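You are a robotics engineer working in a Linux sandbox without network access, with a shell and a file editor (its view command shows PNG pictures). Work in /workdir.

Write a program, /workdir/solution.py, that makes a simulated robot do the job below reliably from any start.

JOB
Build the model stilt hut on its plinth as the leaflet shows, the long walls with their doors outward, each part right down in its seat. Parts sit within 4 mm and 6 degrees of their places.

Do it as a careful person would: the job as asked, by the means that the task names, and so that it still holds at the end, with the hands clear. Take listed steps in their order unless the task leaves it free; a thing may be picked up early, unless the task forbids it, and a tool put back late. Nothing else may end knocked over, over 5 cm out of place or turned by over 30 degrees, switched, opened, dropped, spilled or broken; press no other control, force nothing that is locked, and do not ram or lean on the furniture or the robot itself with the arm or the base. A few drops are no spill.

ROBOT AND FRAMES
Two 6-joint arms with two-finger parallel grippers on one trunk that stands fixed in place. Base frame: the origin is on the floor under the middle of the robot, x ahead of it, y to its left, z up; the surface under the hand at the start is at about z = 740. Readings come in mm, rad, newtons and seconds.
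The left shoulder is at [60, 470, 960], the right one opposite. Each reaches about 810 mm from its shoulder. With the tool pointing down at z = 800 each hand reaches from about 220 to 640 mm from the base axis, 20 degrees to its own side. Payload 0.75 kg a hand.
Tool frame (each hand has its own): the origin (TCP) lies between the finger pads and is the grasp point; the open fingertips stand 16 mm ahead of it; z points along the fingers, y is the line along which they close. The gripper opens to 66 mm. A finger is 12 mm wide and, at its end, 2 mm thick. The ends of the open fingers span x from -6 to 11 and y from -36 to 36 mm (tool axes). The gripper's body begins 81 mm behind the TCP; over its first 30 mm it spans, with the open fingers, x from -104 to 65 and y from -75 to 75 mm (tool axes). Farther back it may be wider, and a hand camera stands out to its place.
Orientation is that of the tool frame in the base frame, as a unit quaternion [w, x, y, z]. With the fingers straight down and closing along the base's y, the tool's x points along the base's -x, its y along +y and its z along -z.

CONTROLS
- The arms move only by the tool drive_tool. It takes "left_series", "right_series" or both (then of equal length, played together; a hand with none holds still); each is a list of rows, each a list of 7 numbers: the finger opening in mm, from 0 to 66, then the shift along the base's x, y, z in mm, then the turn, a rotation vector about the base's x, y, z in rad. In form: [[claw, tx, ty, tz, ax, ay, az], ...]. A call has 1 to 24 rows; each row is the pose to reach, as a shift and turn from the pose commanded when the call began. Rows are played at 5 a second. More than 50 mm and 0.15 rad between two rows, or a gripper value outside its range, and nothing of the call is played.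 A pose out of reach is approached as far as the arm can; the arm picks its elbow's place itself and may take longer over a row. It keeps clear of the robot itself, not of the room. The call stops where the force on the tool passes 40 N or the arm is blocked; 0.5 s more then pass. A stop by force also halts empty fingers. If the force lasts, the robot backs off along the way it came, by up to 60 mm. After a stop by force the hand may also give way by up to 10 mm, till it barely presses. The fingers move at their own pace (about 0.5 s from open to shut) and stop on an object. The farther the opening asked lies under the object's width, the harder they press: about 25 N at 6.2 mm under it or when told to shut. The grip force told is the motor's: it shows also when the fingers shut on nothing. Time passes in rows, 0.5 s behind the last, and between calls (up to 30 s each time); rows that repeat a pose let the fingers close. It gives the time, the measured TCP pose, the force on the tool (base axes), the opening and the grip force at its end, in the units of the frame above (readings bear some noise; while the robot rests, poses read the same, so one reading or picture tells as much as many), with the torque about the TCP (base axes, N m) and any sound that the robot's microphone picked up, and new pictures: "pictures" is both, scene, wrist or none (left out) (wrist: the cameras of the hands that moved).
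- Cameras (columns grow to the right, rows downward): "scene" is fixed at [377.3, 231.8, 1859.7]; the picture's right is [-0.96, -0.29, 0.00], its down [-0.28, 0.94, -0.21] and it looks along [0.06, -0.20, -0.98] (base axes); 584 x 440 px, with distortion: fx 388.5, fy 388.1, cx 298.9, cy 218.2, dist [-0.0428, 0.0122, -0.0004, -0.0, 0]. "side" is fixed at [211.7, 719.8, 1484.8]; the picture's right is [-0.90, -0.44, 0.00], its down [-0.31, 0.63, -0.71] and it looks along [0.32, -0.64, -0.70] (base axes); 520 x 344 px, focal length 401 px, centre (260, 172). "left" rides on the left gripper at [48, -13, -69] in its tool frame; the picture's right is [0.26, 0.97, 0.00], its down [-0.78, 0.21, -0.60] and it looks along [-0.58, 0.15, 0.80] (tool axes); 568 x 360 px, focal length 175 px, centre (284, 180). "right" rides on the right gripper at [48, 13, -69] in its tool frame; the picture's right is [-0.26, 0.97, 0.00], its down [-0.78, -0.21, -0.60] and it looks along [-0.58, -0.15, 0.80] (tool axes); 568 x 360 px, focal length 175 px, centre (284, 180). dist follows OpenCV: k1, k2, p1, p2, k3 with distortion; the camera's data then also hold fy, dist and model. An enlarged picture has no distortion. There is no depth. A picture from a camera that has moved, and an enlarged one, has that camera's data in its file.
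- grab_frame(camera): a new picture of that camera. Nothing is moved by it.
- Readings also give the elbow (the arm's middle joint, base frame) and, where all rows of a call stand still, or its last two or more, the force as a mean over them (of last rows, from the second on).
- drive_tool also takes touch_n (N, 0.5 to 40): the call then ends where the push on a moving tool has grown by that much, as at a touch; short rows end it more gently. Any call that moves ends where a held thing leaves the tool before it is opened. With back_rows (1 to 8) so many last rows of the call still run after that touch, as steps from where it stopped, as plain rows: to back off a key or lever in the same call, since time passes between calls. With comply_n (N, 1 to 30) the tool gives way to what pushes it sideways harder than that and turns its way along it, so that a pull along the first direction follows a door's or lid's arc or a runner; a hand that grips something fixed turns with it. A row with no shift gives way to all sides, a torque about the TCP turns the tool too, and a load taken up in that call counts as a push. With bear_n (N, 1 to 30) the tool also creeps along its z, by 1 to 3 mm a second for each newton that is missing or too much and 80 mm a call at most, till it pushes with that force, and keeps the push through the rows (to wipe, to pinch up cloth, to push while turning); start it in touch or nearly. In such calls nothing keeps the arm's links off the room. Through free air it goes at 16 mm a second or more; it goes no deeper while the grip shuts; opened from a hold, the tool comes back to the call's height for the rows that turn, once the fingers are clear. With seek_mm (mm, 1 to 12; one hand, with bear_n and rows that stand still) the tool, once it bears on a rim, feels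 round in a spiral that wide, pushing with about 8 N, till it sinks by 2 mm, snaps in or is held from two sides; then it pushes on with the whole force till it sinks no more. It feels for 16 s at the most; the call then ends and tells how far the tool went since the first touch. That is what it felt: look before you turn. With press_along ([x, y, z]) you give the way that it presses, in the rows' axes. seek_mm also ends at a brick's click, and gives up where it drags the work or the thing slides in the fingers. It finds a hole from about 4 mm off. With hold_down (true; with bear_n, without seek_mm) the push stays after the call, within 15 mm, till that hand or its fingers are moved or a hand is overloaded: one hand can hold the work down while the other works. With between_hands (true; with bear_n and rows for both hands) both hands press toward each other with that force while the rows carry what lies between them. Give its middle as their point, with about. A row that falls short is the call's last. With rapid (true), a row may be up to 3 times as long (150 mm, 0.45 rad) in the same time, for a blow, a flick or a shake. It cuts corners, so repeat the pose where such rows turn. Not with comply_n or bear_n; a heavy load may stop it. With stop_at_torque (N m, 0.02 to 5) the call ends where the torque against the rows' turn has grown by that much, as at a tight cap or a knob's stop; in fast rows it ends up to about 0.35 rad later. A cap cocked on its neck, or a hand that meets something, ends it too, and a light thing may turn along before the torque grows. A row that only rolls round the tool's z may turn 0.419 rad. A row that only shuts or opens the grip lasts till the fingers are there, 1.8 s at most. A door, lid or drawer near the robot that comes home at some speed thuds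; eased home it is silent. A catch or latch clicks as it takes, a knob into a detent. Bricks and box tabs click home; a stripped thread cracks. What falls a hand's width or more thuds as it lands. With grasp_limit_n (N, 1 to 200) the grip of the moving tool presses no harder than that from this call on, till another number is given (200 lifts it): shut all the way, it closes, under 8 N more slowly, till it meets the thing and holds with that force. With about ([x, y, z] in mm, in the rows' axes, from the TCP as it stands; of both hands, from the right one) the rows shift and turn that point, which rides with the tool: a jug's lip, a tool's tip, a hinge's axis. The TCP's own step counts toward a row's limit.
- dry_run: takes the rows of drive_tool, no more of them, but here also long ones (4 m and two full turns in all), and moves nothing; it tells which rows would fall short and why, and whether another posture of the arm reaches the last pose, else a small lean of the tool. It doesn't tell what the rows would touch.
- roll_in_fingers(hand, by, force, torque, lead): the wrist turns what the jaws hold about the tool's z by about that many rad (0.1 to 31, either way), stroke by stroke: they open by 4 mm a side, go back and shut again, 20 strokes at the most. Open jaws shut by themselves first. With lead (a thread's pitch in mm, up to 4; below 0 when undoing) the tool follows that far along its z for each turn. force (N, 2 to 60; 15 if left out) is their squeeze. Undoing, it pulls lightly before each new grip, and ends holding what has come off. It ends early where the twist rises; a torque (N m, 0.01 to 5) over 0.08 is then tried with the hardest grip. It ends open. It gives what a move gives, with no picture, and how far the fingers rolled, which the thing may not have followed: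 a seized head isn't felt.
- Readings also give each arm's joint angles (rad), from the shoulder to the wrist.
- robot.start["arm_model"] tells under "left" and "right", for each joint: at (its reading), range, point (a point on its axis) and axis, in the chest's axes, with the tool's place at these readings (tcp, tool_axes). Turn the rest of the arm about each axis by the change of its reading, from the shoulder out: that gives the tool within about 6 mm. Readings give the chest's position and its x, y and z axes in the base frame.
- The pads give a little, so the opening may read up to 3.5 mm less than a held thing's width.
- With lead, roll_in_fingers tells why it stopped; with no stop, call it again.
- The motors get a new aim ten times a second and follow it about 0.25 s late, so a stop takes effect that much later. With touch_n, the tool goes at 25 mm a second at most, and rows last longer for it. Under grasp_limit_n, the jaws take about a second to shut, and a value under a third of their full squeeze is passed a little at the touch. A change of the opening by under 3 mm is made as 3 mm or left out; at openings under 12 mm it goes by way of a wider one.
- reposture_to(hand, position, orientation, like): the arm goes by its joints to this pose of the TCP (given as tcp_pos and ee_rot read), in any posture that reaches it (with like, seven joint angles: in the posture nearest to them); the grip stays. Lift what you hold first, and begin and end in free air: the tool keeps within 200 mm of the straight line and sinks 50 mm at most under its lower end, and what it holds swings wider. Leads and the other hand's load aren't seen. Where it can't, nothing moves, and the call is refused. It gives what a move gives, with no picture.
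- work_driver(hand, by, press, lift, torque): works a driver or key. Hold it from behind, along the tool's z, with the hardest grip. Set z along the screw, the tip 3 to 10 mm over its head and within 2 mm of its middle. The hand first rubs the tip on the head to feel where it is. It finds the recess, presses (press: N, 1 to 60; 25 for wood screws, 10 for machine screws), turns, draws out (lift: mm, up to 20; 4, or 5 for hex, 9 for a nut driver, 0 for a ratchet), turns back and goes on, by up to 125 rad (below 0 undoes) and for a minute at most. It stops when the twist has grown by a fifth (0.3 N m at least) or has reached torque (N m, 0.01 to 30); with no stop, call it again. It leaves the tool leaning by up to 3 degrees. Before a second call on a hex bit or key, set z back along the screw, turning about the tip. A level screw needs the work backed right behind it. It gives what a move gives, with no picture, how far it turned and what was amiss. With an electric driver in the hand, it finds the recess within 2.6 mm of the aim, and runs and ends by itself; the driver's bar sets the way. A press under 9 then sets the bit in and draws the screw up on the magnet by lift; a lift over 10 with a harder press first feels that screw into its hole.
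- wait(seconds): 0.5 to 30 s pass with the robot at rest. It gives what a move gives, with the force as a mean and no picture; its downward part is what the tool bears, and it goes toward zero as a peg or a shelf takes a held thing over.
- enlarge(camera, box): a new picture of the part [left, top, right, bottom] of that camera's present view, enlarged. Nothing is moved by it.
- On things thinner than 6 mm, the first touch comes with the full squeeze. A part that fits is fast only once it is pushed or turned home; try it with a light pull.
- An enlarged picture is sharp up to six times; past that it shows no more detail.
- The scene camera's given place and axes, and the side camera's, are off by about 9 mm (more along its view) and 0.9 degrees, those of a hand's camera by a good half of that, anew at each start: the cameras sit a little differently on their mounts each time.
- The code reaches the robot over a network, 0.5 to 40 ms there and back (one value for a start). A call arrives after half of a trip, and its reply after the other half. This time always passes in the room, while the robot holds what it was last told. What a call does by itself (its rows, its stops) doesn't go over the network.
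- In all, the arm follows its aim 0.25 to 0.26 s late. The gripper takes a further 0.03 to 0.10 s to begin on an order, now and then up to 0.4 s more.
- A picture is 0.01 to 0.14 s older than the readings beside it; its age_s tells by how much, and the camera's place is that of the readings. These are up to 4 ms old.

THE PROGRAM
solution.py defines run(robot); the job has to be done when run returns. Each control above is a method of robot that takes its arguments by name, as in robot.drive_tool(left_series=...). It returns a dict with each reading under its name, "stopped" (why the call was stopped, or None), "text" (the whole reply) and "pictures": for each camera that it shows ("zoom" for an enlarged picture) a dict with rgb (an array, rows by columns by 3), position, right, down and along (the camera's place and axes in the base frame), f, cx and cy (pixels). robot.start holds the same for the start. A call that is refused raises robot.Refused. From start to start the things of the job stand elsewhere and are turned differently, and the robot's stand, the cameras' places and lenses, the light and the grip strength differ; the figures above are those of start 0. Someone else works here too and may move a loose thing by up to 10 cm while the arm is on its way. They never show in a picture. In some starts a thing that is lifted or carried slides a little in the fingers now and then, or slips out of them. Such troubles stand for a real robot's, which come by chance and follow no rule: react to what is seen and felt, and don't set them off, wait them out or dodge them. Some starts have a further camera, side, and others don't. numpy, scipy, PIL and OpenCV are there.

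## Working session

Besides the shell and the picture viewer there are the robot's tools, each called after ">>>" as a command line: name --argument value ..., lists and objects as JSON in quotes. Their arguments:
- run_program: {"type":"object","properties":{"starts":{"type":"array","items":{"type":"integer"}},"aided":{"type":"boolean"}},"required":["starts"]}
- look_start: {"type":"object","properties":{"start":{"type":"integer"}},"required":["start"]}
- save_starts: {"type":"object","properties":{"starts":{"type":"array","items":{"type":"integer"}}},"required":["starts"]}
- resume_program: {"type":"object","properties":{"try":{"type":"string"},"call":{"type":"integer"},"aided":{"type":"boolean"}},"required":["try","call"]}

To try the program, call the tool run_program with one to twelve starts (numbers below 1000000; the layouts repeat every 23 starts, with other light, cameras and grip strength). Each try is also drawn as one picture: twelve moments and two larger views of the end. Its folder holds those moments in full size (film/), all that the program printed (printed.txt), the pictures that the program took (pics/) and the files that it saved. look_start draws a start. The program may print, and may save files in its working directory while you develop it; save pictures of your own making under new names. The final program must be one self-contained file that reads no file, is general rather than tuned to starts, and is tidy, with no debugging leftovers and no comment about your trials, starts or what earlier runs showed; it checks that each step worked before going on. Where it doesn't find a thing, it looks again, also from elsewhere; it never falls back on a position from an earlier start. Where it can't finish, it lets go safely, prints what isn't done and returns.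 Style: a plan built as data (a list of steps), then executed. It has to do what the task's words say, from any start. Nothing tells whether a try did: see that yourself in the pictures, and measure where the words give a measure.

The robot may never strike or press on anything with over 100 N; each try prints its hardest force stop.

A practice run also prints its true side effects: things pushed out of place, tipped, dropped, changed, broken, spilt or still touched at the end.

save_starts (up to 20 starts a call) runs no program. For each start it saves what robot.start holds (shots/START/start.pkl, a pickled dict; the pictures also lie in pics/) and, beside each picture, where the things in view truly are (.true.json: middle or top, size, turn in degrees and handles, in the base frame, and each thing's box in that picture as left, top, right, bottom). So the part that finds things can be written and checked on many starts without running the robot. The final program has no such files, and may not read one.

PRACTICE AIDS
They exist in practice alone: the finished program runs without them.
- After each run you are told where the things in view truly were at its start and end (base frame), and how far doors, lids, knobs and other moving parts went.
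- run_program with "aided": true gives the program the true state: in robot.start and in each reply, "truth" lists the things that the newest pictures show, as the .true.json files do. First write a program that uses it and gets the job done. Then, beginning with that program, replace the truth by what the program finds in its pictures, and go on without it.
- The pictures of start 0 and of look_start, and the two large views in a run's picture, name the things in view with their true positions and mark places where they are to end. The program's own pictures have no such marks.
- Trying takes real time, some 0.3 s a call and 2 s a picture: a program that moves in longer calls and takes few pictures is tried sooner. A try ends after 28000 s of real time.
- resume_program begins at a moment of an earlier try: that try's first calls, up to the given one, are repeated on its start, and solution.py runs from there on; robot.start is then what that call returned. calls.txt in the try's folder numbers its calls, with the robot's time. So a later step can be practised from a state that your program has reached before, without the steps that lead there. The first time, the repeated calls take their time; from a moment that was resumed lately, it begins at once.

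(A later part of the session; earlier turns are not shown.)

>>> run_program --starts '[230,231,232,234,236,238,241,242,243,249,251,252]'

```text
start 230: the program ran to its end; ended at 1303 s after 1230 calls; force stops 0; side effects: none; picture: runs/081_start230/film.png
truly, at the start (base frame, mm): hut plinth middle [528.0, 5.0, 755.0], turned -97.0 degrees; dark stilt middle [375.0, 269.0, 782.0], turned -91.0 degrees; dark stilt middle [375.0, 223.0, 782.0], turned -91.0 degrees; dark stilt middle [374.0, 177.0, 782.0], turned -91.0 degrees; dark stilt middle [373.0, 131.0, 782.0], turned -91.0 degrees; dark beam middle [488.0, 177.0, 754.0], turned -97.0 degrees; deck board middle [517.0, 262.0, 747.0], turned -4.0 degrees; long wall middle [375.0, -175.0, 768.0], turned 78.0 degrees; white end wall middle [498.0, -164.0, 764.0], turned -135.0 degrees; roof half middle [602.0, -194.0, 762.0], turned -87.0 degrees; white railing middle [689.0, -417.0, 756.0], turned 160.0 degrees; dark beam middle [360.0, -13.0, 754.0], turned 170.0 degrees; deck board middle [592.0, 412.0, 747.0], turned 15.0 degrees; long wall middle [428.0, -211.0, 768.0], turned -101.0 degrees; white end wall middle [607.0, -291.0, 764.0], turned 130.0 degrees; roof half middle [708.0, -296.0, 762.0], turned 72.0 degrees
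truly, at the end (base frame, mm): hut plinth middle [501.0, 33.0, 755.0], turned -100.0 degrees; dark stilt middle [480.0, -1.0, 784.0], turned -24.0 degrees; dark stilt middle [495.0, 82.0, 784.0], turned 171.0 degrees; dark stilt middle [563.0, -15.0, 784.0], turned -176.0 degrees; dark stilt middle [577.0, 68.0, 784.0], turned -163.0 degrees; dark beam middle [522.0, -8.0, 826.0], turned -100.0 degrees; deck board middle [501.0, 38.0, 833.0], turned -100.0 degrees; long wall middle [556.0, 29.0, 862.0], turned 80.0 degrees; white end wall middle [536.0, 75.0, 858.0], turned -100.0 degrees; roof half middle [535.0, 62.0, 906.0], turned -100.0 degrees; white railing middle [516.0, -44.0, 850.0], turned 80.0 degrees; dark beam middle [536.0, 75.0, 826.0], turned -100.0 degrees; deck board middle [557.0, 29.0, 833.0], turned -100.0 degrees; long wall middle [503.0, 38.0, 862.0], turned -100.0 degrees; roof half middle [525.0, 6.0, 906.0], turned 80.0 degrees; white railing middle [542.0, 111.0, 850.0], turned 80.0 degrees
seat part 7 (deck): there is no room to set the deck down as it is held
seat part 16 (roof): the roof isn't where it was

start 231: the program ran to its end; ended at 1257 s after 1193 calls; force stops 0; side effects: none; picture: runs/081_start231/film.png
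truly, at the start (base frame, mm): hut plinth middle [474.0, -74.0, 755.0], turned 84.0 degrees; dark stilt middle [354.0, 222.0, 782.0], turned -85.0 degrees; dark stilt middle [358.0, 176.0, 782.0], turned -85.0 degrees; dark stilt middle [362.0, 130.0, 782.0], turned -85.0 degrees; dark stilt middle [367.0, 84.0, 782.0], turned -85.0 degrees; dark beam middle [546.0, 82.0, 754.0], turned -81.0 degrees; deck board middle [595.0, 226.0, 747.0], turned -12.0 degrees; long wall middle [369.0, -323.0, 768.0], turned -83.0 degrees; white end wall middle [469.0, -247.0, 764.0], turned 37.0 degrees; roof half middle [563.0, -248.0, 762.0], turned -100.0 degrees; white railing middle [509.0, -507.0, 756.0], turned 44.0 degrees; dark beam middle [504.0, 139.0, 754.0], turned -90.0 degrees; deck board middle [526.0, 335.0, 747.0], turned 0.0 degrees; long wall middle [424.0, -301.0, 768.0], turned -89.0 degrees; white end wall middle [534.0, -327.0, 764.0], turned -136.0 degrees; roof half middle [671.0, -361.0, 762.0], turned -177.0 degrees
truly, at the end (base frame, mm): hut plinth middle [435.0, -80.0, 755.0], turned 88.0 degrees; dark stilt middle [367.0, -41.0, 784.0], turned -4.0 degrees; dark stilt middle [364.0, -125.0, 784.0], turned 174.0 degrees; dark stilt middle [448.0, -128.0, 784.0], turned -166.0 degrees; dark stilt middle [451.0, -43.0, 784.0], turned -137.0 degrees; dark beam middle [407.0, -126.0, 826.0], turned -92.0 degrees; deck board middle [380.0, -83.0, 833.0], turned -92.0 degrees; long wall middle [382.0, -83.0, 862.0], turned -92.0 degrees; white end wall middle [409.0, -42.0, 858.0], turned -92.0 degrees; roof half middle [410.0, -55.0, 906.0], turned -92.0 degrees; white railing middle [411.0, -5.0, 850.0], turned 88.0 degrees; dark beam middle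 [409.0, -42.0, 826.0], turned -92.0 degrees; deck board middle [437.0, -85.0, 833.0], turned -92.0 degrees; long wall middle [435.0, -85.0, 862.0], turned 88.0 degrees; white end wall middle [406.0, -126.0, 858.0], turned -92.0 degrees; roof half middle [408.0, -112.0, 906.0], turned -92.0 degrees

start 232: the program ran to its end; ended at 1407 s after 1263 calls; force stops 0; side effects: none; picture: runs/081_start232/film.png
truly, at the start (base frame, mm): hut plinth middle [572.0, 59.0, 755.0], turned -90.0 degrees; dark stilt middle [389.0, 329.0, 782.0], turned -88.0 degrees; dark stilt middle [391.0, 283.0, 782.0], turned -88.0 degrees; dark stilt middle [392.0, 237.0, 782.0], turned -88.0 degrees; dark stilt middle [394.0, 191.0, 782.0], turned -88.0 degrees; dark beam middle [559.0, 208.0, 754.0], turned -85.0 degrees; deck board middle [771.0, 350.0, 747.0], turned 0.0 degrees; long wall middle [412.0, -161.0, 768.0], turned -110.0 degrees; white end wall middle [554.0, -108.0, 764.0], turned -13.0 degrees; roof half middle [466.0, -381.0, 762.0], turned 6.0 degrees; white railing middle [509.0, -253.0, 756.0], turned -125.0 degrees; dark beam middle [484.0, 310.0, 754.0], turned 43.0 degrees; deck board middle [552.0, 489.0, 747.0], turned 125.0 degrees; long wall middle [514.0, -170.0, 768.0], turned -5.0 degrees; white end wall middle [644.0, -187.0, 764.0], turned 30.0 degrees; roof half middle [730.0, -301.0, 762.0], turned 0.0 degrees
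truly, at the end (base frame, mm): hut plinth middle [534.0, 58.0, 755.0], turned -85.0 degrees; dark stilt middle [515.0, 104.0, 784.0], turned 3.0 degrees; dark stilt middle [523.0, 20.0, 784.0], turned 171.0 degrees; dark stilt middle [599.0, 111.0, 784.0], turned 173.0 degrees; dark stilt middle [607.0, 28.0, 784.0], turned -163.0 degrees; dark beam middle [557.0, 107.0, 826.0], turned -85.0 degrees; deck board middle [533.0, 63.0, 833.0], turned -85.0 degrees; long wall middle [588.0, 67.0, 862.0], turned 95.0 degrees; white end wall middle [566.0, 24.0, 858.0], turned -84.0 degrees; roof half middle [559.0, 93.0, 906.0], turned 96.0 degrees; white railing middle [569.0, -13.0, 850.0], turned -85.0 degrees; dark beam middle [565.0, 23.0, 826.0], turned 95.0 degrees; deck board middle [590.0, 68.0, 833.0], turned 95.0 degrees; long wall middle [535.0, 62.0, 862.0], turned -85.0 degrees; white end wall middle [557.0, 107.0, 858.0], turned 96.0 degrees; roof half middle [565.0, 36.0, 906.0], turned 95.0 degrees

start 234: the program ran to its end; ended at 1163 s after 1111 calls; force stops 0; side effects: none; picture: runs/081_start234/film.png
truly, at the start (base frame, mm): hut plinth middle [522.0, 49.0, 755.0], turned -85.0 degrees; dark stilt middle [347.0, 284.0, 782.0], turned -94.0 degrees; dark stilt middle [344.0, 238.0, 782.0], turned -94.0 degrees; dark stilt middle [341.0, 192.0, 782.0], turned -94.0 degrees; dark stilt middle [338.0, 146.0, 782.0], turned -94.0 degrees; dark beam middle [562.0, 225.0, 754.0], turned 75.0 degrees; deck board middle [496.0, 537.0, 747.0], turned 170.0 degrees; long wall middle [390.0, -206.0, 768.0], turned 89.0 degrees; white end wall middle [365.0, -49.0, 764.0], turned -156.0 degrees; roof half middle [581.0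, -177.0, 762.0], turned 93.0 degrees; white railing middle [326.0, -232.0, 756.0], turned -19.0 degrees; dark beam middle [694.0, 356.0, 754.0], turned 132.0 degrees; deck board middle [481.0, 399.0, 747.0], turned -5.0 degrees; long wall middle [427.0, -170.0, 768.0], turned -87.0 degrees; white end wall middle [476.0, -260.0, 764.0], turned 26.0 degrees; roof half middle [613.0, -284.0, 762.0], turned -95.0 degrees
truly, at the end (base frame, mm): hut plinth middle [522.0, 49.0, 755.0], turned -85.0 degrees; dark stilt middle [503.0, 95.0, 784.0], turned 153.0 degrees; dark stilt middle [511.0, 11.0, 784.0], turned 170.0 degrees; dark beam middle [545.0, 99.0, 826.0], turned 95.0 degrees; deck board middle [578.0, 59.0, 833.0], turned 95.0 degrees; long wall middle [575.0, 59.0, 862.0], turned 95.0 degrees; white end wall middle [552.0, 15.0, 858.0], turned 95.0 degrees; roof half middle [552.0, 28.0, 906.0], turned 95.0 degrees; white railing middle [543.0, 135.0, 850.0], turned -86.0 degrees; dark beam middle [552.0, 15.0, 826.0], turned 95.0 degrees; deck board middle [521.0, 54.0, 833.0], turned 95.0 degrees; long wall middle [522.0, 54.0, 862.0], turned -85.0 degrees; white end wall middle [545.0, 98.0, 858.0], turned 95.0 degrees; roof half middle [547.0, 85.0, 906.0], turned -85.0 degrees; white railing middle [556.0, -22.0, 850.0], turned 95.0 degrees; white flag pole middle [433.0, 141.0, 802.0], turned 95.0 degrees

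start 236: the program ran to its end; ended at 1269 s after 1187 calls; force stops 0; side effects: none; picture: runs/081_start236/film.png
truly, at the start (base frame, mm): hut plinth middle [541.0, -27.0, 755.0], turned -93.0 degrees; dark stilt middle [375.0, 240.0, 782.0], turned -91.0 degrees; dark stilt middle [375.0, 194.0, 782.0], turned -91.0 degrees; dark stilt middle [374.0, 148.0, 782.0], turned -91.0 degrees; dark stilt middle [374.0, 102.0, 782.0], turned -91.0 degrees; dark beam middle [352.0, 6.0, 754.0], turned 54.0 degrees; deck board middle [734.0, 264.0, 747.0], turned -21.0 degrees; long wall middle [357.0, -218.0, 768.0], turned -101.0 degrees; white end wall middle [511.0, -187.0, 764.0], turned -129.0 degrees; roof half middle [610.0, -200.0, 762.0], turned -90.0 degrees; white railing middle [593.0, -435.0, 756.0], turned -166.0 degrees; dark beam middle [483.0, 204.0, 754.0], turned 167.0 degrees; deck board middle [490.0, 447.0, 747.0], turned -58.0 degrees; long wall middle [414.0, -233.0, 768.0], turned -95.0 degrees; white end wall middle [539.0, -273.0, 764.0], turned -75.0 degrees; roof half middle [473.0, -478.0, 762.0], turned -178.0 degrees
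truly, at the end (base frame, mm): hut plinth middle [505.0, -36.0, 755.0], turned -85.0 degrees; dark stilt middle [487.0, 10.0, 784.0], turned 171.0 degrees; dark stilt middle [494.0, -74.0, 784.0], turned -176.0 degrees; dark stilt middle [571.0, 17.0, 784.0], turned -164.0 degrees; dark stilt middle [578.0, -67.0, 784.0], turned -132.0 degrees; dark beam middle [536.0, -70.0, 826.0], turned -85.0 degrees; deck board middle [504.0, -30.0, 833.0], turned -85.0 degrees; long wall middle [559.0, -26.0, 862.0], turned 94.0 degrees; white end wall middle [529.0, 13.0, 858.0], turned -86.0 degrees; roof half middle [531.0, 0.0, 906.0], turned -85.0 degrees; white railing middle [527.0, 51.0, 850.0], turned -86.0 degrees; dark beam middle [529.0, 14.0, 826.0], turned -85.0 degrees; deck board middle [561.0, -26.0, 833.0], turned -85.0 degrees; long wall middle [506.0, -31.0, 862.0], turned -86.0 degrees; white end wall middle [536.0, -70.0, 858.0], turned -86.0 degrees; roof half middle [535.0, -57.0, 906.0], turned -85.0 degrees

start 238: the program ran to its end; ended at 1139 s after 1099 calls; force stops 0; side effects: none; picture: runs/081_start238/film.png
truly, at the start (base frame, mm): hut plinth middle [542.0, -121.0, 755.0], turned -91.0 degrees; dark stilt middle [362.0, 184.0, 782.0], turned -90.0 degrees; dark stilt middle [361.0, 138.0, 782.0], turned -90.0 degrees; dark stilt middle [361.0, 92.0, 782.0], turned -90.0 degrees; dark stilt middle [361.0, 46.0, 782.0], turned -90.0 degrees; dark beam middle [366.0, -123.0, 754.0], turned 34.0 degrees; deck board middle [608.0, 194.0, 747.0], turned 178.0 degrees; long wall middle [346.0, -335.0, 768.0], turned -66.0 degrees; white end wall middle [491.0, -269.0, 764.0], turned -54.0 degrees; roof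 half middle [523.0, -476.0, 762.0], turned -118.0 degrees; white railing middle [343.0, -422.0, 756.0], turned 95.0 degrees; dark beam middle [468.0, 40.0, 754.0], turned -111.0 degrees; deck board middle [560.0, 352.0, 747.0], turned 151.0 degrees; long wall middle [404.0, -296.0, 768.0], turned -94.0 degrees; white end wall middle [560.0, -290.0, 764.0], turned 28.0 degrees; roof half middle [711.0, -395.0, 762.0], turned -137.0 degrees
truly, at the end (base frame, mm): hut plinth middle [542.0, -121.0, 755.0], turned -91.0 degrees; dark stilt middle [527.0, -157.0, 784.0], turned 180.0 degrees; dark stilt middle [528.0, -73.0, 784.0], turned -77.0 degrees; dark stilt middle [611.0, -159.0, 784.0], turned -121.0 degrees; dark stilt middle [613.0, -75.0, 784.0], turned -166.0 degrees; dark beam middle [571.0, -74.0, 826.0], turned -91.0 degrees; deck board middle [599.0, -116.0, 833.0], turned -91.0 degrees; long wall middle [597.0, -116.0, 862.0], turned 89.0 degrees; white end wall middle [569.0, -158.0, 858.0], turned -91.0 degrees; roof half middle [570.0, -87.0, 906.0], turned 89.0 degrees; white railing middle [571.0, -37.0, 850.0], turned -91.0 degrees; dark beam middle [569.0, -158.0, 826.0], turned -91.0 degrees; deck board middle [541.0, -115.0, 833.0], turned 89.0 degrees; long wall middle [543.0, -115.0, 862.0], turned -91.0 degrees; white end wall middle [570.0, -74.0, 858.0], turned -91.0 degrees; roof half middle [570.0, -144.0, 906.0], turned -91.0 degrees

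start 241: the program ran to its end; ended at 1328 s after 1236 calls; force stops 0; side effects: none; picture: runs/081_start241/film.png
truly, at the start (base frame, mm): hut plinth middle [507.0, -75.0, 755.0], turned -90.0 degrees; dark stilt middle [415.0, 221.0, 782.0], turned -90.0 degrees; dark stilt middle [415.0, 175.0, 782.0], turned -90.0 degrees; dark stilt middle [415.0, 129.0, 782.0], turned -90.0 degrees; dark stilt middle [415.0, 83.0, 782.0], turned -90.0 degrees; dark beam middle [509.0, 114.0, 754.0], turned 60.0 degrees; deck board middle [582.0, 266.0, 747.0], turned -23.0 degrees; long wall middle [429.0, -308.0, 768.0], turned 86.0 degrees; white end wall middle [531.0, -239.0, 764.0], turned -95.0 degrees; roof half middle [745.0, -432.0, 762.0], turned -34.0 degrees; white railing middle [592.0, -551.0, 756.0], turned 105.0 degrees; dark beam middle [746.0, 289.0, 754.0], turned 37.0 degrees; deck board middle [495.0, 413.0, 747.0], turned 23.0 degrees; long wall middle [485.0, -323.0, 768.0], turned -102.0 degrees; white end wall middle [723.0, -337.0, 764.0], turned -19.0 degrees; roof half middle [623.0, -427.0, 762.0], turned 10.0 degrees
truly, at the end (base frame, mm): hut plinth middle [468.0, -67.0, 755.0], turned -86.0 degrees; dark stilt middle [450.0, -21.0, 784.0], turned 169.0 degrees; dark stilt middle [456.0, -105.0, 784.0], turned -179.0 degrees; dark stilt middle [534.0, -15.0, 784.0], turned -164.0 degrees; dark stilt middle [540.0, -99.0, 784.0], turned -147.0 degrees; dark beam middle [499.0, -102.0, 826.0], turned -86.0 degrees; deck board middle [467.0, -61.0, 833.0], turned -86.0 degrees; long wall middle [523.0, -58.0, 862.0], turned 94.0 degrees; roof half middle [494.0, -31.0, 906.0], turned 94.0 degrees; white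 railing middle [491.0, 19.0, 850.0], turned 94.0 degrees; dark beam middle [493.0, -18.0, 826.0], turned 94.0 degrees; deck board middle [524.0, -58.0, 833.0], turned 94.0 degrees; long wall middle [469.0, -61.0, 862.0], turned -86.0 degrees; white end wall middle [492.0, -18.0, 858.0], turned 94.0 degrees; roof half middle [498.0, -88.0, 906.0], turned 94.0 degrees; white railing middle [501.0, -139.0, 850.0], turned 94.0 degrees
seat part 15 (roof): the roof has slipped out of the fingers
seat part 17 (boat): the stairs has slipped out of the fingers

start 242: the program ran to its end; ended at 1231 s after 1192 calls; force stops 0; side effects: none; picture: runs/081_start242/film.png
truly, at the start (base frame, mm): hut plinth middle [540.0, -84.0, 755.0], turned 1.0 degrees; dark stilt middle [368.0, 144.0, 782.0], turned -87.0 degrees; dark stilt middle [371.0, 98.0, 782.0], turned -87.0 degrees; dark stilt middle [373.0, 52.0, 782.0], turned -87.0 degrees; dark stilt middle [376.0, 6.0, 782.0], turned -87.0 degrees; dark beam middle [580.0, 89.0, 754.0], turned -85.0 degrees; deck board middle [627.0, 348.0, 747.0], turned 51.0 degrees; long wall middle [339.0, -229.0, 768.0], turned 105.0 degrees; white end wall middle [472.0, -255.0, 764.0], turned 24.0 degrees; roof half middle [590.0, -245.0, 762.0], turned -90.0 degrees; white railing middle [445.0, -429.0, 756.0], turned 78.0 degrees; dark beam middle [486.0, 232.0, 754.0], turned 142.0 degrees; deck board middle [384.0, 404.0, 747.0], turned -144.0 degrees; long wall middle [393.0, -229.0, 768.0], turned -84.0 degrees; white end wall middle [552.0, -345.0, 764.0], turned -161.0 degrees; roof half middle [574.0, -454.0, 762.0], turned -7.0 degrees
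truly, at the end (base frame, mm): hut plinth middle [518.0, -53.0, 755.0], turned -7.0 degrees; dark stilt middle [564.0, 12.0, 784.0], turned -19.0 degrees; dark stilt middle [480.0, 22.0, 784.0], turned -19.0 degrees; dark stilt middle [470.0, -61.0, 784.0], turned -140.0 degrees; dark stilt middle [553.0, -72.0, 784.0], turned -64.0 degrees; dark beam middle [476.0, -19.0, 826.0], turned 173.0 degrees; deck board middle [514.0, -53.0, 833.0], turned -7.0 degrees; long wall middle [520.0, 2.0, 862.0], turned 173.0 degrees; white end wall middle [559.0, -29.0, 858.0], turned -7.0 degrees; roof half middle [489.0, -20.0, 906.0], turned 173.0 degrees; white railing middle [439.0, -15.0, 850.0], turned -7.0 degrees; dark beam middle [559.0, -30.0, 826.0], turned 173.0 degrees; deck board middle [521.0, 4.0, 833.0], turned -7.0 degrees; long wall middle [514.0, -51.0, 862.0], turned -7.0 degrees; white end wall middle [475.0, -19.0, 858.0], turned -7.0 degrees; roof half middle [546.0, -28.0, 906.0], turned -7.0 degrees
seat part 6 (beam): there is no room to take the beam this way

start 243: the program ran to its end; ended at 1282 s after 1167 calls; force stops 0; side effects: none; picture: runs/081_start243/film.png
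truly, at the start (base frame, mm): hut plinth middle [548.0, -25.0, 755.0], turned -91.0 degrees; dark stilt middle [385.0, 241.0, 782.0], turned -88.0 degrees; dark stilt middle [387.0, 195.0, 782.0], turned -88.0 degrees; dark stilt middle [389.0, 150.0, 782.0], turned -88.0 degrees; dark stilt middle [390.0, 104.0, 782.0], turned -88.0 degrees; dark beam middle [466.0, 344.0, 754.0], turned -7.0 degrees; deck board middle [529.0, 201.0, 747.0], turned -19.0 degrees; long wall middle [327.0, -198.0, 768.0], turned -127.0 degrees; white end wall middle [400.0, -69.0, 764.0], turned -111.0 degrees; roof half middle [600.0, -227.0, 762.0], turned -98.0 degrees; white railing middle [376.0, -437.0, 756.0], turned -95.0 degrees; dark beam middle [319.0, -11.0, 754.0], turned -173.0 degrees; deck board middle [596.0, 433.0, 747.0], turned -167.0 degrees; long wall middle [410.0, -230.0, 768.0], turned -81.0 degrees; white end wall middle [507.0, -317.0, 764.0], turned -144.0 degrees; roof half middle [632.0, -340.0, 762.0], turned 87.0 degrees
truly, at the end (base frame, mm): hut plinth middle [514.0, -34.0, 755.0], turned -85.0 degrees; dark stilt middle [579.0, 20.0, 784.0], turned -7.0 degrees; dark stilt middle [495.0, 12.0, 784.0], turned -177.0 degrees; dark stilt middle [503.0, -72.0, 784.0], turned -159.0 degrees; dark stilt middle [586.0, -64.0, 784.0], turned -117.0 degrees; dark beam middle [537.0, 16.0, 826.0], turned 96.0 degrees; deck board middle [513.0, -29.0, 833.0], turned -84.0 degrees; long wall middle [515.0, -28.0, 862.0], turned -85.0 degrees; white end wall middle [538.0, 16.0, 858.0], turned 95.0 degrees; roof half middle [544.0, -54.0, 906.0], turned -85.0 degrees; white railing middle [549.0, -104.0, 850.0], turned 95.0 degrees; dark beam middle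 [545.0, -68.0, 826.0], turned 96.0 degrees; deck board middle [569.0, -23.0, 833.0], turned 96.0 degrees; long wall middle [568.0, -23.0, 862.0], turned 95.0 degrees; white end wall middle [546.0, -67.0, 858.0], turned -85.0 degrees; roof half middle [539.0, 3.0, 906.0], turned 96.0 degrees
seat part 6 (beam): the beam isn't where it was
seat part 11 (end): there is no room to set the end down as it is held

start 249: the program ran to its end; ended at 1430 s after 1337 calls; force stops 0; side effects: none; picture: runs/081_start249/film.png
truly, at the start (base frame, mm): hut plinth middle [546.0, -132.0, 755.0], turned 97.0 degrees; dark stilt middle [365.0, 89.0, 782.0], turned -100.0 degrees; dark stilt middle [357.0, 43.0, 782.0], turned -100.0 degrees; dark stilt middle [349.0, -2.0, 782.0], turned -100.0 degrees; dark stilt middle [342.0, -47.0, 782.0], turned -100.0 degrees; dark beam middle [477.0, 31.0, 754.0], turned 100.0 degrees; deck board middle [510.0, 170.0, 747.0], turned 10.0 degrees; long wall middle [340.0, -301.0, 768.0], turned 129.0 degrees; white end wall middle [529.0, -301.0, 764.0], turned -34.0 degrees; roof half middle [610.0, -300.0, 762.0], turned -90.0 degrees; white railing middle [382.0, -424.0, 756.0], turned -97.0 degrees; dark beam middle [490.0, 79.0, 754.0], turned -88.0 degrees; deck board middle [575.0, 352.0, 747.0], turned 15.0 degrees; long wall middle [441.0, -324.0, 768.0], turned -88.0 degrees; white end wall middle [498.0, -362.0, 764.0], turned -99.0 degrees; roof half middle [596.0, -407.0, 762.0], turned 89.0 degrees
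truly, at the end (base frame, mm): hut plinth middle [530.0, -155.0, 755.0], turned 107.0 degrees; dark stilt middle [452.0, -140.0, 784.0], turned 164.0 degrees; dark stilt middle [477.0, -221.0, 784.0], turned 141.0 degrees; dark stilt middle [532.0, -115.0, 784.0], turned -151.0 degrees; dark stilt middle [557.0, -196.0, 784.0], turned -131.0 degrees; dark beam middle [518.0, -208.0, 826.0], turned -73.0 degrees; deck board middle [533.0, -160.0, 833.0], turned -73.0 degrees; long wall middle [531.0, -160.0, 862.0], turned 107.0 degrees; white end wall middle [493.0, -128.0, 858.0], turned -73.0 degrees; roof half middle [498.0, -141.0, 906.0], turned -73.0 degrees; white railing middle [528.0, -243.0, 850.0], turned -73.0 degrees; dark beam middle [493.0, -128.0, 826.0], turned 107.0 degrees; deck board middle [478.0, -176.0, 833.0], turned -73.0 degrees; long wall middle [480.0, -175.0, 862.0], turned -73.0 degrees; white end wall middle [518.0, -207.0, 858.0], turned -73.0 degrees; roof half middle [514.0, -194.0, 906.0], turned 107.0 degrees

start 251: the program ran to its end; ended at 1375 s after 1276 calls; force stops 0; side effects: none; picture: runs/081_start251/film.png
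truly, at the start (base frame, mm): hut plinth middle [577.0, 30.0, 755.0], turned -90.0 degrees; dark stilt middle [457.0, 326.0, 782.0], turned -90.0 degrees; dark stilt middle [457.0, 280.0, 782.0], turned -90.0 degrees; dark stilt middle [457.0, 234.0, 782.0], turned -90.0 degrees; dark stilt middle [457.0, 188.0, 782.0], turned -90.0 degrees; dark beam middle [376.0, 65.0, 754.0], turned -17.0 degrees; deck board middle [734.0, 392.0, 747.0], turned 138.0 degrees; long wall middle [408.0, -228.0, 768.0], turned -76.0 degrees; white end wall middle [639.0, -171.0, 764.0], turned 33.0 degrees; roof half middle [587.0, -403.0, 762.0], turned -62.0 degrees; white railing middle [354.0, -118.0, 756.0], turned 9.0 degrees; dark beam middle [569.0, 317.0, 754.0], turned 69.0 degrees; deck board middle [504.0, 468.0, 747.0], turned 25.0 degrees; long wall middle [498.0, -160.0, 768.0], turned -91.0 degrees; white end wall middle [573.0, -246.0, 764.0], turned -120.0 degrees; roof half middle [690.0, -241.0, 762.0], turned -90.0 degrees
truly, at the end (base frame, mm): hut plinth middle [538.0, 38.0, 755.0], turned -88.0 degrees; dark stilt middle [609.0, 4.0, 784.0], turned -44.0 degrees; dark stilt middle [606.0, 88.0, 784.0], turned -14.0 degrees; dark stilt middle [522.0, 85.0, 784.0], turned 173.0 degrees; dark stilt middle [525.0, 1.0, 784.0], turned -166.0 degrees; dark beam middle [567.0, 2.0, 826.0], turned 92.0 degrees; deck board middle [538.0, 43.0, 833.0], turned 92.0 degrees; long wall middle [540.0, 43.0, 862.0], turned -88.0 degrees; white end wall middle [565.0, 86.0, 858.0], turned 92.0 degrees; roof half middle [567.0, 15.0, 906.0], turned -88.0 degrees; white railing middle [568.0, -35.0, 850.0], turned -88.0 degrees; dark beam middle [565.0, 86.0, 826.0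], turned 92.0 degrees; deck board middle [595.0, 44.0, 833.0], turned -88.0 degrees; long wall middle [593.0, 44.0, 862.0], turned 92.0 degrees; white end wall middle [568.0, 2.0, 858.0], turned -88.0 degrees; roof half middle [566.0, 72.0, 906.0], turned -88.0 degrees
seat part 5 (beam): the beam isn't where it was
seat part 17 (boat): the stairs doesn't sit in the fingers as it should

start 252: the program ran to its end; ended at 319 s after 217 calls; force stops 0; side effects: none; picture: runs/081_start252/film.png
truly, at the start (base frame, mm): hut plinth middle [581.0, -11.0, 755.0], turned -105.0 degrees; dark stilt middle [393.0, 280.0, 782.0], turned -92.0 degrees; dark stilt middle [391.0, 234.0, 782.0], turned -92.0 degrees; dark stilt middle [390.0, 188.0, 782.0], turned -92.0 degrees; dark stilt middle [388.0, 143.0, 782.0], turned -92.0 degrees; dark beam middle [551.0, 153.0, 754.0], turned -95.0 degrees; deck board middle [583.0, 291.0, 747.0], turned 180.0 degrees; long wall middle [385.0, -215.0, 768.0], turned -76.0 degrees; white end wall middle [561.0, -172.0, 764.0], turned -108.0 degrees; roof half middle [395.0, 54.0, 762.0], turned 161.0 degrees; white railing middle [408.0, -346.0, 756.0], turned 111.0 degrees; dark beam middle [531.0, 210.0, 754.0], turned -81.0 degrees; deck board middle [569.0, 415.0, 747.0], turned 29.0 degrees; long wall middle [462.0, -222.0, 768.0], turned -93.0 degrees; white end wall middle [423.0, -114.0, 764.0], turned 28.0 degrees; roof half middle [670.0, -325.0, 762.0], turned 89.0 degrees
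truly, at the end (base frame, mm): hut plinth middle [581.0, -11.0, 755.0], turned -105.0 degrees; dark stilt middle [393.0, 280.0, 782.0], turned -92.0 degrees; dark stilt middle [391.0, 234.0, 782.0], turned -92.0 degrees; dark stilt middle [390.0, 188.0, 782.0], turned -92.0 degrees; dark stilt middle [388.0, 143.0, 782.0], turned -92.0 degrees; dark beam middle [551.0, 153.0, 754.0], turned -95.0 degrees; deck board middle [583.0, 291.0, 747.0], turned 180.0 degrees; long wall middle [385.0, -215.0, 768.0], turned -76.0 degrees; white end wall middle [561.0, -172.0, 764.0], turned -108.0 degrees; roof half middle [395.0, 54.0, 762.0], turned 161.0 degrees; white railing middle [408.0, -346.0, 756.0], turned 111.0 degrees; dark beam middle [531.0, 210.0, 754.0], turned -81.0 degrees; deck board middle [569.0, 415.0, 747.0], turned 29.0 degrees; long wall middle [462.0, -222.0, 768.0], turned -93.0 degrees; white end wall middle [423.0, -114.0, 764.0], turned 28.0 degrees; roof half middle [670.0, -325.0, 762.0], turned 89.0 degrees
draw the plinth within reach: the plinth isn't where it was
draw the plinth within reach: the plinth isn't where it was
draw the plinth within reach: the plinth isn't where it was
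draw the plinth within reach: the plinth isn't where it was
draw the plinth within reach: the plinth isn't where it was
draw the plinth within reach: the plinth isn't where it was
draw the plinth within reach: the plinth isn't where it was
draw the plinth within reach: the plinth isn't where it was
draw the plinth within reach: the plinth isn't where it was
gave up draw the plinth within reach
```

```bash
cd /workdir; sed -n 1,130p runs/081_start252/log.txt | cut -c1-220
```

```text
STEP 0 er_the_table call 0
plinth [(1.81, 571, -5, 756, 0, 'r'), (0.95, 569, 1, 756, 0, 'r'), (0.23, 587, -18, 756, 0, 'r')]
rack [(1.74, 379, 241, 749, 0, 'r'), (0.97, 380, 287, 749, 0, 'r'), (0.25, 575, 303, 749, 0, 'r')]
leaflet [(4.35, 727.0, -20.0), (4.23, 727.0, -20.0), (4.12, 726.0, -21.0), (4.02, 729.0, -22.0), (3.79, 727.0, -18.0)]
stilt [(1.65, 380, 147, 782, 1, 'r'), (1.64, 381, 193, 782, 0, 'r'), (1.59, 382, 239, 783, 0, 'r'), (1.52, 384, 285, 783, 0, 'r'), (0.15, 386, 328, 782, 4, 'r')]
deck [(1.91, 574, 297, 748, 0, 'r'), (1.9, 574, 297, 748, 0, 'r'), (1.87, 560, 421, 748, 0, 'r'), (0.85, 596, 441, 748, 0, 'r')]
roof [(1.9, 386, 58, 762, 0, 'r'), (1.89, 386, 58, 762, 0, 'r'), (1.88, 386, 58, 762, 0, 'r'), (1.87, 663, -320, 762, 0, 'r')]
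beam [(1.71, 522, 215, 755, 0, 'r'), (1.68, 542, 158, 755, 0, 'r'), (0.97, 523, 160, 755, 0, 'r'), (0.94, 509, 213, 755, 0, 'r')]
wall [(1.69, 377, -211, 769, 0, 'r'), (1.53, 454, -218, 769, 0, 'r'), (1.17, 452, -218, 769, 0, 'r'), (0.96, 374, -211, 769, 0, 'r')]
stairs [(1.52, 649, 213, 775, 0, 'r'), (0.88, 648, 215, 775, 0, 'r'), (0.76, 639, 219, 775, 0, 'r')]
boat [(1.57, 439, -445, 752, 0, 'r')]
railing [(1.6, 546, -431, 756, 0, 'r'), (1.36, 401, -342, 756, 0, 'r'), (0.79, 377, -351, 756, 0, 'r'), (0.71, 579, -430, 756, 0, 'r')]
end [(1.59, 554, -168, 765, 0, 'r'), (1.49, 415, -110, 764, 0, 'r'), (0.73, 411, -100, 765, 0, 'r'), (0.44, 415, -110, 764, 0, 'r')]
flag [(1.52, 449, 285, 796, 0, 'r'), (1.42, 449, 285, 796, 0, 'r'), (1.37, 449, 285, 796, 0, 'r')]
  #1 survey t119
STEP 1 and_truly_is call 13
  #2 fingers t132
  #3 fingers t133
  #4 room t136
room 0 0.73 [ 2.14 -9.17 -4.77  0.18 -0.24 -0.29]
  #5 room t139
room 0 0.88 [ 2.99 -0.71 -1.42  0.18 -0.04  0.04]
  #6 room t145
room 0 0.9 [ 1.2  -1.28 -1.36  0.13 -0.34 -0.04]
  #7 room t150
room 0 0.86 [ 0.64  0.22 -0.95 -0.   -0.12 -0.08]
  #8 room t154
room 0 0.9 [-0.07 -0.84 -0.41 -0.07  0.15  0.04]
STEP 2 and_truly_is call 30
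  #9 fingers t159
  #10 fingers t160
  #11 room t162
room 3 0.68 [-0.68 -3.29 -3.17  0.92  2.26 -3.62]
  #12 room t166
room 0 0.88 [-1.51 -0.67 -0.46  0.01 -0.36 -0.19]
  #13 room t171
room 0 0.83 [ 0.64 -0.74 -0.3   0.05 -0.44 -0.14]
  #14 room t176
room 0 0.89 [ 0.25 -0.5  -0.08 -0.12 -0.04 -0.01]
  #15 room t179
room 0 0.87 [-0.32 -1.15 -0.77 -0.08 -0.03  0.01]
STEP 3 ll_the_parts call 48
  plinth 1.89 [ 0.04 -0.02 -0.   -0.    0.   -0.02]
  #16 review t187
STEP 4 within_reach call 60
== HAUL left cost 9.57 tilt 32.0 [-24.6 -42.7  24.1] [-39.47  14.36   0.  ] [573.64  -6.52 740.01] -104.51
  alone 0.96 [ 0.28 -0.35 -0.05  0.02 -0.04  0.02]
  #17 look t220
  each []
  look plinth [  0.97 395.08] vote -0.75 all [  0.9  189.56] bias [ 0.4  -0.13 -0.01  0.14 -0.02  0.08] sd [0.71 0.73 0.05 0.05 0.05 0.25]
TROUBLE the plinth isn't where it was
  plinth 1.89 [ 0.04 -0.02 -0.   -0.    0.   -0.01]
  #18 review t236
== HAUL left cost 9.55 tilt 32.0 [-24.6 -42.7  24.1] [-39.47  14.36   0.  ] [573.64  -6.52 740.01] -104.51
  alone 0.96 [ 0.36 -0.42  0.02  0.   -0.02  0.03]
  #19 look t295
  each [('beam', False, 0.52, 12)]
  look plinth [  0.97 391.96] vote -0.73 all [  0.9  184.84] bias [ 0.22 -0.11  0.03  0.12 -0.02  0.06] sd [0.71 0.73 0.05 0.05 0.05 0.25]
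TROUBLE the plinth isn't where it was
  plinth 1.89 [ 0.05 -0.02 -0.   -0.    0.   -0.02]
  #20 review t306
== HAUL left cost 9.54 tilt 32.0 [-24.6 -42.7  24.1] [-39.47  14.36   0.  ] [573.64  -6.52 740.01] -104.51
  alone 0.97 [ 0.35 -0.31  0.02 -0.   -0.01  0.03]
  #21 look t354
  each []
  look plinth [  0.97 408.48] vote -0.65 all [  0.93 191.88] bias [ 0.12 -0.15 -0.1   0.1  -0.06  0.07] sd [0.71 0.71 0.05 0.05 0.05 0.24]
TROUBLE the plinth isn't where it was
  plinth 1.89 [ 0.04 -0.02 -0.   -0.    0.   -0.01]
  #22 review t368
== HAUL left cost 9.54 tilt 32.0 [-24.6 -42.7  24.1] [-39.47  14.36   0.  ] [573.64  -6.52 740.01] -104.51
  alone 0.97 [ 0.27 -0.2   0.02  0.   -0.02  0.03]
  #23 look t417
  each []
  look plinth [  0.97 378.92] vote -0.31 all [  0.91 180.28] bias [ 0.05 -0.01  0.08  0.12 -0.07  0.08] sd [0.74 0.73 0.05 0.05 0.05 0.25]
  hover 1.01 4.43
  hover 0.39 1.49
  alone 0.97 [ 0.17 -0.1  -0.01 -0.    0.02 -0.02]
  #24 look t420
  each []
  look plinth [  0.97 369.48] vote -0.84 all [  0.93 166.56] bias [ 0.15 -0.03  0.1   0.06 -0.08  0.01] sd [0.77 0.74 0.05 0.05 0.05 0.25]
TROUBLE the plinth isn't where it was
  plinth 1.89 [ 0.24  0.18 -0.   -0.    0.   -0.07]
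  #25 review t430
== HAUL left cost 9.53 tilt 32.0 [-24.6 -42.7  24.1] [-39.47  14.36   0.  ] [573.44  -6.72 740.01] -104.45
  alone 0.96 [-0.11 -0.3   0.02  0.01 -0.03  0.02]
  #26 look t455
  each []
  look plinth [  0.97 385.4 ] vote -0.71 all [  0.88 181.44] bias [ 0.19  0.15 -0.06  0.13 -0.09  0.11] sd [0.74 0.73 0.05 0.05 0.05 0.25]
TROUBLE the plinth isn't where it was
  plinth 1.89 [ 0.24  0.18 -0.   -0.    0.   -0.08]
  #27 review t466
== HAUL left cost 9.53 tilt 32.0 [-24.6 -42.7  24.1] [-39.47  14.36   0.  ] [573.44  -6.72 740.01] -104.45
  alone 0.98 [-0.03 -0.22  0.03 -0.01 -0.   -0.03]
  #28 look t490
  each [('beam', False, 0.65, 14)]
  look plinth [  0.98 409.56] vote 0.45 all [  0.9 194.4] bias [ 0.04 -0.    0.06  0.05  0.01  0.02] sd [0.71 0.71 0.05 0.05 0.05 0.24]
  hover 0.94 8.8
  hover 2.31 7.01
  hover 0.96 0.15
  alone 0.97 [0.18 0.12 0.   0.   0.01 0.01]
  #29 look t492
  each []
  look plinth [  0.97 373.44] vote -0.83 all [  0.92 170.76] bias [-0.1  -0.17  0.12  0.11 -0.05  0.05] sd [0.77 0.74 0.05 0.05 0.05 0.25]
TROUBLE the plinth isn't where it was
  plinth 1.89 [ 0.38  0.12 -0.   -0.    0.   -0.05]
  #30 review t502
== HAUL left cost 9.52 tilt 32.0 [-24.6 -42.7  24.1] [-39.47  14.36   0.  ] [573.3   -6.66 740.01] -104.48
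  alone 0.96 [-0.16 -0.15  0.02  0.01 -0.03  0.02]
  #31 look t531
  each []
  look plinth [  0.97 382.96] vote -0.74 all [  0.9  176.96] bias [ 0.16  0.13 -0.12  0.13 -0.04  0.08] sd [0.72 0.73 0.05 0.05 0.05 0.25]
TROUBLE the plinth isn't where it was
  plinth 1.89 [ 0.39  0.12 -0.   -0.    0.   -0.05]
  #32 review t541
== HAUL left cost 9.52 tilt 32.0 [-24.6 -42.7  24.1] [-39.47  14.36   0.  ] [573.3   -6.66 740.01] -104.48
  alone 0.97 [ 0.11 -0.01  0.03 -0.01 -0.    0.  ]
  #33 look t559
  each [('beam', False, 0.62, 13)]
  look plinth [  0.97 402.64] vote -0.58 all [  0.91 188.8 ] bias [ 0.   -0.05 -0.07  0.08  0.02  0.04] sd [0.71 0.73 0.05 0.05 0.05 0.25]
  hover 0.36 9.02
  hover 0.28 4.49
  hover 0.87 2.14
  hover 1.29 0.9
  alone 0.81 [ 0.36  0.28  0.01 -0.03  0.06  0.14]
  alone 0.81 [ 0.36  0.27  0.01 -0.03  0.06  0.15]
  alone 0.81 [ 0.36  0.28  0.01 -0.03  0.06  0.14]
  alone 0.85 [ 0.46  0.28  0.35 -0.44  0.29 -0.08]
  #34 look t562
  each []
  look plinth [  0.85 370.64] vote -0.84 all [  0.92 174.92] bias [-0.49 -0.44  0.21 -0.09  0.17 -0.08] sd [0.77 0.74 0.05 0.05 0.05 0.25]
```

```bash
cd /workdir; cat dev/m7_site.py
```

```text
from m6_arm import *
from tracing import note, show  # dev
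# ---------------------------------------------------------------- what stands where


class Trouble(Exception):
    """Things aren't as they should be; the step has to begin again."""


def planar(body, shift, turn, rise=0.05, lean=0.05):
    """Covariance, in a body's own axes, of sliding and turning on a level surface."""
    axes = np.kron(np.eye(2), body.world[:3, :3])
    return axes.T @ spread(shift, turn, rise, lean) @ axes


def lengthwise(body, shift):
    """Covariance, in a body's own axes, of sliding on a level surface the way that its outline changes least."""
    way = np.eye(6)[(np.ptp(body.shape.corners, axis=0) * (abs(body.world[2, :3]) < 0.7)).argmax()]
    return np.outer(way, way) * shift ** 2


def footprint(body):
    return cv2.convexHull(body.corners[:, :2].astype(np.float32))


def common_area(a, b):
    return cv2.intersectConvexConvex(footprint(a), footprint(b))[0]


class Site:
    """The table and the things on it, as the cameras show them."""

    def __init__(self, robot):
        self.robot, self.lenses = robot, robot.start["pictures"]
        self.scene = Frame(camera_pose(self.lenses["scene"]))
        self.table = Body("table", SHAPES["table"], upright(570, 0, TABLE_Z))
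        self.things, self.refuted, self.suspects = [], [], []

    def named(self, *kinds):
        return [thing for thing in self.things if thing.name in kinds]

    @property
    def plinth(self):
        return self.named("plinth")[0]

    def enlarge(self, camera, middle, zoom):
        size = np.array(self.lenses[camera]["rgb"].shape[1::-1])
        part = np.rint(size / zoom).astype(int)
        corner = np.clip(np.rint(middle - part / 2).astype(int), 0, size - part)
        return self.robot.enlarge(camera=camera, box=[*corner.tolist(), *(corner + part).tolist()])["pictures"]["zoom"]

    def panorama(self, camera, frame):
        """The tints of a sharp picture of as much of the table as a camera has in view."""
        whole = self.robot.grab_frame(camera=camera)["pictures"][camera]
        shot, distance = Shot(whole, frame), 1.1 * (frame.world[2, 3] - TABLE_Z)
        zoom = float(np.clip(distance / shot.f, 2, 3.5))
        area = [(x, y, 0) for x in range(-340, 341, 20) for y in range(-700, 701, 20)]
        wanted = shot.project(apply(self.table.world, area + [(x, y, 260) for x in (200, 280) for y in range(-300, 301, 20)]))
        pitch = 0.9 * shot.size / zoom
        wanted = wanted[shot.holds(wanted, 0.05 * shot.size * (frame is not self.scene))]
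        cells = np.unique((wanted - wanted.min(0)) // pitch, axis=0)
        tiles = [self.enlarge(camera, wanted.min(0) + (cell + 0.5) * pitch, zoom) for cell in cells]
        return Tints(Shot(stitch(whole, tiles), frame), distance)

    def ground(self):
        return Relief([thing for thing in self.things if thing.name != "leaflet"])

    def spots(self, pitch, anywhere):
        """Points all over the table before the leaflet; if anywhere, also on the things that stand there."""
        spots = apply(self.table.world, [(x, y, 0) for x in range(-296, 297, pitch) for y in range(-600, 601, pitch)])
        for leaflet in self.named("leaflet"):
            x, y, _ = apply(inverse(leaflet.world), spots).T
            spots = spots[(x < 0) | (abs(y) > leaflet.shape.high[1])]
        if not anywhere:
            return spots
        relief = self.ground()
        levels = [np.c_[spots[:, :2], relief.heights(spots, margin)] for margin in (0, 14)]
        return np.vstack([levels[0], levels[1][levels[1][:, 2] > levels[0][:, 2] + 8]])

    def rate(self, tints, body):
        """Fits a body to the picture and tells how well its edges and colours agree, up to 2."""
        others = [thing for thing in self.things if thing is not body] + [self.table]
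        doubt = planar(body, 4, 6, *(1, 7) * body.tumbled) if body.parent is None else spread(0.5, 0.1, 0.05, 2)
        fit = Fit([(tints.shot, [body])], {body: doubt}, others).search((3.0,), 300, 150).settle((6, 3))
        stamp = Stamp(tints.shot, body, others)
        return (fit.support(body)[0] + float(stamp.scores(tints, stamp.anchor[None])[0])) * min(1.0, 0.3 + stamp.in_view)

    def lacking(self, kind):
        return KIT.get(kind, 1) - len(self.named(kind))

    def find(self, tints, kind, anyhow=False, hidden_by=()):
        """Adds the missing things of a kind that the picture shows standing on the table or, if anyhow, resting in any way."""
        while self.lacking(kind):
            tints.cover(self.things + list(hidden_by), self.table)
            rests = RESTS[kind] if anyhow else [STANDING]
            spots = self.spots(8 if kind == "plinth" else 4, anyhow)
            places = likely_poses(tints, kind, rests, spots, 3 + 2 * len(rests) + 3 * self.lacking(kind))
            if kind == "flag":
                places += [place @ upright(0, 0, 0, turn * DEG) for place in places[:1] for turn in range(15, 360, 15) if place[2, 2] > 0.99]
            hopefuls = [Body(kind, SHAPES[kind], place) for place in places]
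            if anyhow:
                hopefuls += [Body(kind, SHAPES[kind], place, tumbled=True) for place in tumbled_poses(tints, kind, self.ground(), 14)]
            if not self.adopt(tints, kind, hopefuls, 0.85):
                return

    def find_in_rack(self, tints):
        for rack in self.named("rack") if self.lacking("stilt") else ():
            tints.cover([], self.table)
            self.adopt(tints, "stilt", [Body("stilt", SHAPES["stilt"], pose((46 * i, 0, RACK_FLOOR)), rack) for i in range(-2, 3)], 0.5)

    def adopt(self, tints, kind, hopefuls, least):
        """Takes the best rated of some bodies for real, as many as are missing; tells whether it took any."""
        unlikely = lambda body: 0.12 * body.tumbled + 0.08 * lean_of(body.world) / math.pi
        rated = sorted(((self.rate(tints, body) - unlikely(body), body) for body in hopefuls), key=lambda item: -item[0])
        note(kind, [(round(float(r), 2), *b.middle.round().astype(int).tolist(), round(lean_of(b.world) / DEG), "rT"[b.tumbled]) for r, b in rated[:self.lacking(kind) + 2]])  # dev
        before = len(self.things)
        for rating, body in rated:
            if rating > max(least, 0.7 * rated[0][0]) and self.lacking(kind) and not self.clashes(body):
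                self.things.append(body)
                body.sure = rating > least + 0.45 and not body.tumbled and lean_of(body.world) < 150 * DEG
                body.rating = rating  # dev
        return len(self.things) > before

    def clashes(self, body):
        """Whether a body would be where another one is, at the table's far edges, or where a closer look has shown none."""
        bottom, (x, y, _) = body.corners[:, 2].min(), apply(inverse(self.table.world), body.middle)
        rivals = [other for other in self.things if not body.rides_on(other) and other.corners[:, 2].max() > bottom + 12]
        overlaps = (common_area(body, other) / cv2.contourArea(footprint(body)) for other in rivals)
        return (max(overlaps, default=0) > (0.15 if bottom < TABLE_Z + 10 and not body.tumbled else 0.6)
                or x > self.table.shape.high[0] - 45 or abs(y) > self.table.shape.high[1] - 10
                or any(other.name == body.name and abs(other.corners - body.corners).max() < 5 for other in self.refuted))

    def forget(self, body):
        self.things = [thing for thing in self.things if not thing.rides_on(body)]

    def reinstate(self):
        """Takes back the parts that a close look has shown but faintly, where no better ones have been found."""
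        faint, self.refuted = [part for part in self.refuted if part.sure], []
        for part in sorted(faint, key=lambda part: -part.support):
            if self.lacking(part.name) and not self.clashes(part):
                self.things.append(part)

    def follow_plinth(self, tints):
        """Finds the plinth again, with what stands on it, if it has been moved."""
        plinth, given = self.plinth, self.plinth.local
        tints.cover([], self.table)
        best = self.rate(tints, plinth), plinth.local
        for plinth.local in likely_poses(tints, "plinth", [STANDING], self.spots(8, False), 8) if best[0] < 1.4 else ():
            best = max(best, (self.rate(tints, plinth), plinth.local), key=lambda item: item[0])
        note("  plinth", best[0], gap_between(given, best[1]) * [1, 1, 1, 57, 57, 57])  # dev
        plinth.local = best[1] if norm(best[1][:3, 3] - given[:3, 3]) > 3 else given

    def check(self, tints):
        """Follows the things off the plinth, and forgets those that the picture doesn't bear out."""
        tints.cover([], self.table)
        for thing in [thing for thing in self.things if thing.name != "leaflet" and not thing.rides_on(self.plinth)]:
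            given, corners = thing.local, thing.corners
            hidden = Stamp(tints.shot, thing, self.things).in_view < 0.5
            rating = self.rate(tints, thing) + 0.2 * (thing.parent is not None)
            if hidden or abs(thing.corners - corners).max() < 4:
                thing.local = given
            if rating < 0.8 and not hidden:
                note("  gone", thing.name, thing.world[:3, 3], rating)  # dev
                self.forget(thing)
            elif rating < 1.1:
                thing.sure = False

    def complete(self, tints, hidden_by=()):
        """Looks for all that is missing."""
        self.find(tints, "rack", False, hidden_by)
        self.find_in_rack(tints)
        for kind in KIT:
            self.find(tints, kind, True, hidden_by)
        show("review", Fit([(tints.shot, self.things + [self.table])], {}).settle((3,)))  # dev

    @property
    def whole(self):
        return not any(map(self.lacking, KIT))

    def find_leaflet(self, shot):
        """Tries the stand all along the back of the table and keeps the place where its rim shows best."""
        leaflet = Body("leaflet", SHAPES["leaflet"], self.table.world @ upright(90, 0, 0))
        corners = leaflet.shape.solids[0].corners[[0, 3, 7, 4]]
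        rim = np.concatenate([np.linspace(a, b, 40)[2:-2] for a, b in zip(corners, np.roll(corners, -1, 0))]).reshape(4, -1, 3)
        places = [self.table.world @ upright(x, y, 0, yaw * DEG)
                  for x in range(20, 170, 5) for y in range(-250, 251, 6) for yaw in range(-6, 7, 2)]
        pixels = shot.project(np.einsum("nij,skj->nski", np.array(places), np.c_["-1", rim, np.ones((4, 36, 1))])[..., :3])
        across = unit(pixels[:, :, -1:] - pixels[:, :, :1])[..., ::-1] * (1, -1)
        slopes = [look_up(image, pixels.reshape(len(places), -1, 2)).reshape(-1, 4, 36, 3) for image in shot.slope(3.0)[:2]]
        change = np.linalg.norm(slopes[0] * across[..., :1] + slopes[1] * across[..., 1:], axis=-1)
        scores = np.sqrt((change / (change + 0.1)).mean(2) + 0.05).sum(1)
        results = []
        for i in np.argsort(-scores)[:12]:
            leaflet.local = places[i]
            fit = Fit([(shot, [leaflet])], {leaflet: planar(leaflet, 4, 1)}, self.things + [self.table]).settle((8, 4))
            results.append((fit.support(leaflet)[0] + scores[i], leaflet.local))
        note("leaflet", [(round(float(r), 2), *m[:2, 3].round().tolist()) for r, m in results[:5]])  # dev
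        leaflet.local = max(results, key=lambda item: item[0])[1]
        self.things.append(leaflet)

    def level_camera(self, shot):
        """Corrects the scene camera's height and lean by the known sizes of the things, which all stand on the table."""
        things = [thing for thing in self.things if thing.name != "leaflet"]
        free = {thing: planar(thing, 15, 2) for thing in things if thing.parent is None}
        free[self.scene] = planar(self.scene, 0.1, 0.01, 10, 0.7)
        Fit([(shot, things)], free, self.things + [self.table]).settle((6, 3, 3))

    def first_survey(self):
        tints = self.panorama("scene", self.scene)
        self.table.local = tints.table_pose()
        for kind in ("plinth", "rack"):
            self.find(tints, kind)
        if self.lacking("plinth"):
            raise Trouble("the plinth isn't to be seen")
        self.level_camera(tints.shot)
        self.table.local = tints.table_pose()
        self.find_leaflet(tints.shot)
        self.find_in_rack(tints)
        for kind in KIT:
            if kind != "stilt":
                self.find(tints, kind)
        self.level_camera(tints.shot)
        self.table.local = tints.table_pose()
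        show("survey", Fit([(tints.shot, self.things + [self.table])], {}).settle((3,)))  # dev

    def hand_shot(self, arm, target=None, zoom=1.0):
        """A picture from a hand's camera, enlarged round a point if one is given."""
        if target is None:
            return Shot(self.robot.grab_frame(camera=arm.name)["pictures"][arm.name], arm.camera)
        middle = Shot(self.lenses[arm.name], arm.camera).project(target)
        return Shot(self.enlarge(arm.name, middle, zoom), arm.camera)

    def sight_fingers(self, arm):
        """Finds how the camera sits on the hand from the outline of the fingers."""
        shot = self.hand_shot(arm, apply(arm.hand.world, (0, 0, 0)), 2.0)
        free = {arm.camera: arm.truth.doubt(None) + spread(0.3, 0.1)}
        fit = Fit([(shot, arm.fingers)], free, [self.table]).search((12.0, 6.0, 3.0)).settle((8, 4, 3))
        support = fit.support(*arm.fingers)[0]
        show("fingers", fit)  # dev
        if support > 0.6:
            arm.truth.learn(None, *fit.evidence(arm.camera, spread(0.15, 0.1)))
        arm.update()
        return support > 0.6

    def sight_room(self, arm):
        """Finds where a hand truly is from the things that its camera sees."""
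        shot, best = self.hand_shot(arm), (0.0, None)
        things, doubt = [thing for thing in self.things if thing.name != "leaflet"], arm.truth.doubt(arm.q) + spread(1, 0.3)
        given, random = arm.camera.world, np.random.default_rng(1)
        for attempt in range(8):
            shot.frame = Frame(given @ nudge(random.multivariate_normal(np.zeros(6), doubt) * (attempt > 0)))
            fit = Fit([(shot, things)], {shot.frame: doubt}, self.things + arm.fingers + [self.table])
            support, count = fit.search((8.0, 5.0, 3.0)).settle((10, 4, 3)).support(*things)
            if support > best[0] and count > 60:
                best = support, fit.evidence(shot.frame, spread(0.4, 0.08))
            if best[0] > 0.68:
                break
        show("room", fit)  # dev
        note("room", attempt, round(best[0], 2), best[1] and twist_between(given, best[1][0]) * [1, 1, 1, 57, 57, 57])  # dev
        if best[0] > 0.55:
            arm.truth.learn(arm.q, *best[1])
        arm.update()
        return best[0] > 0.55
```

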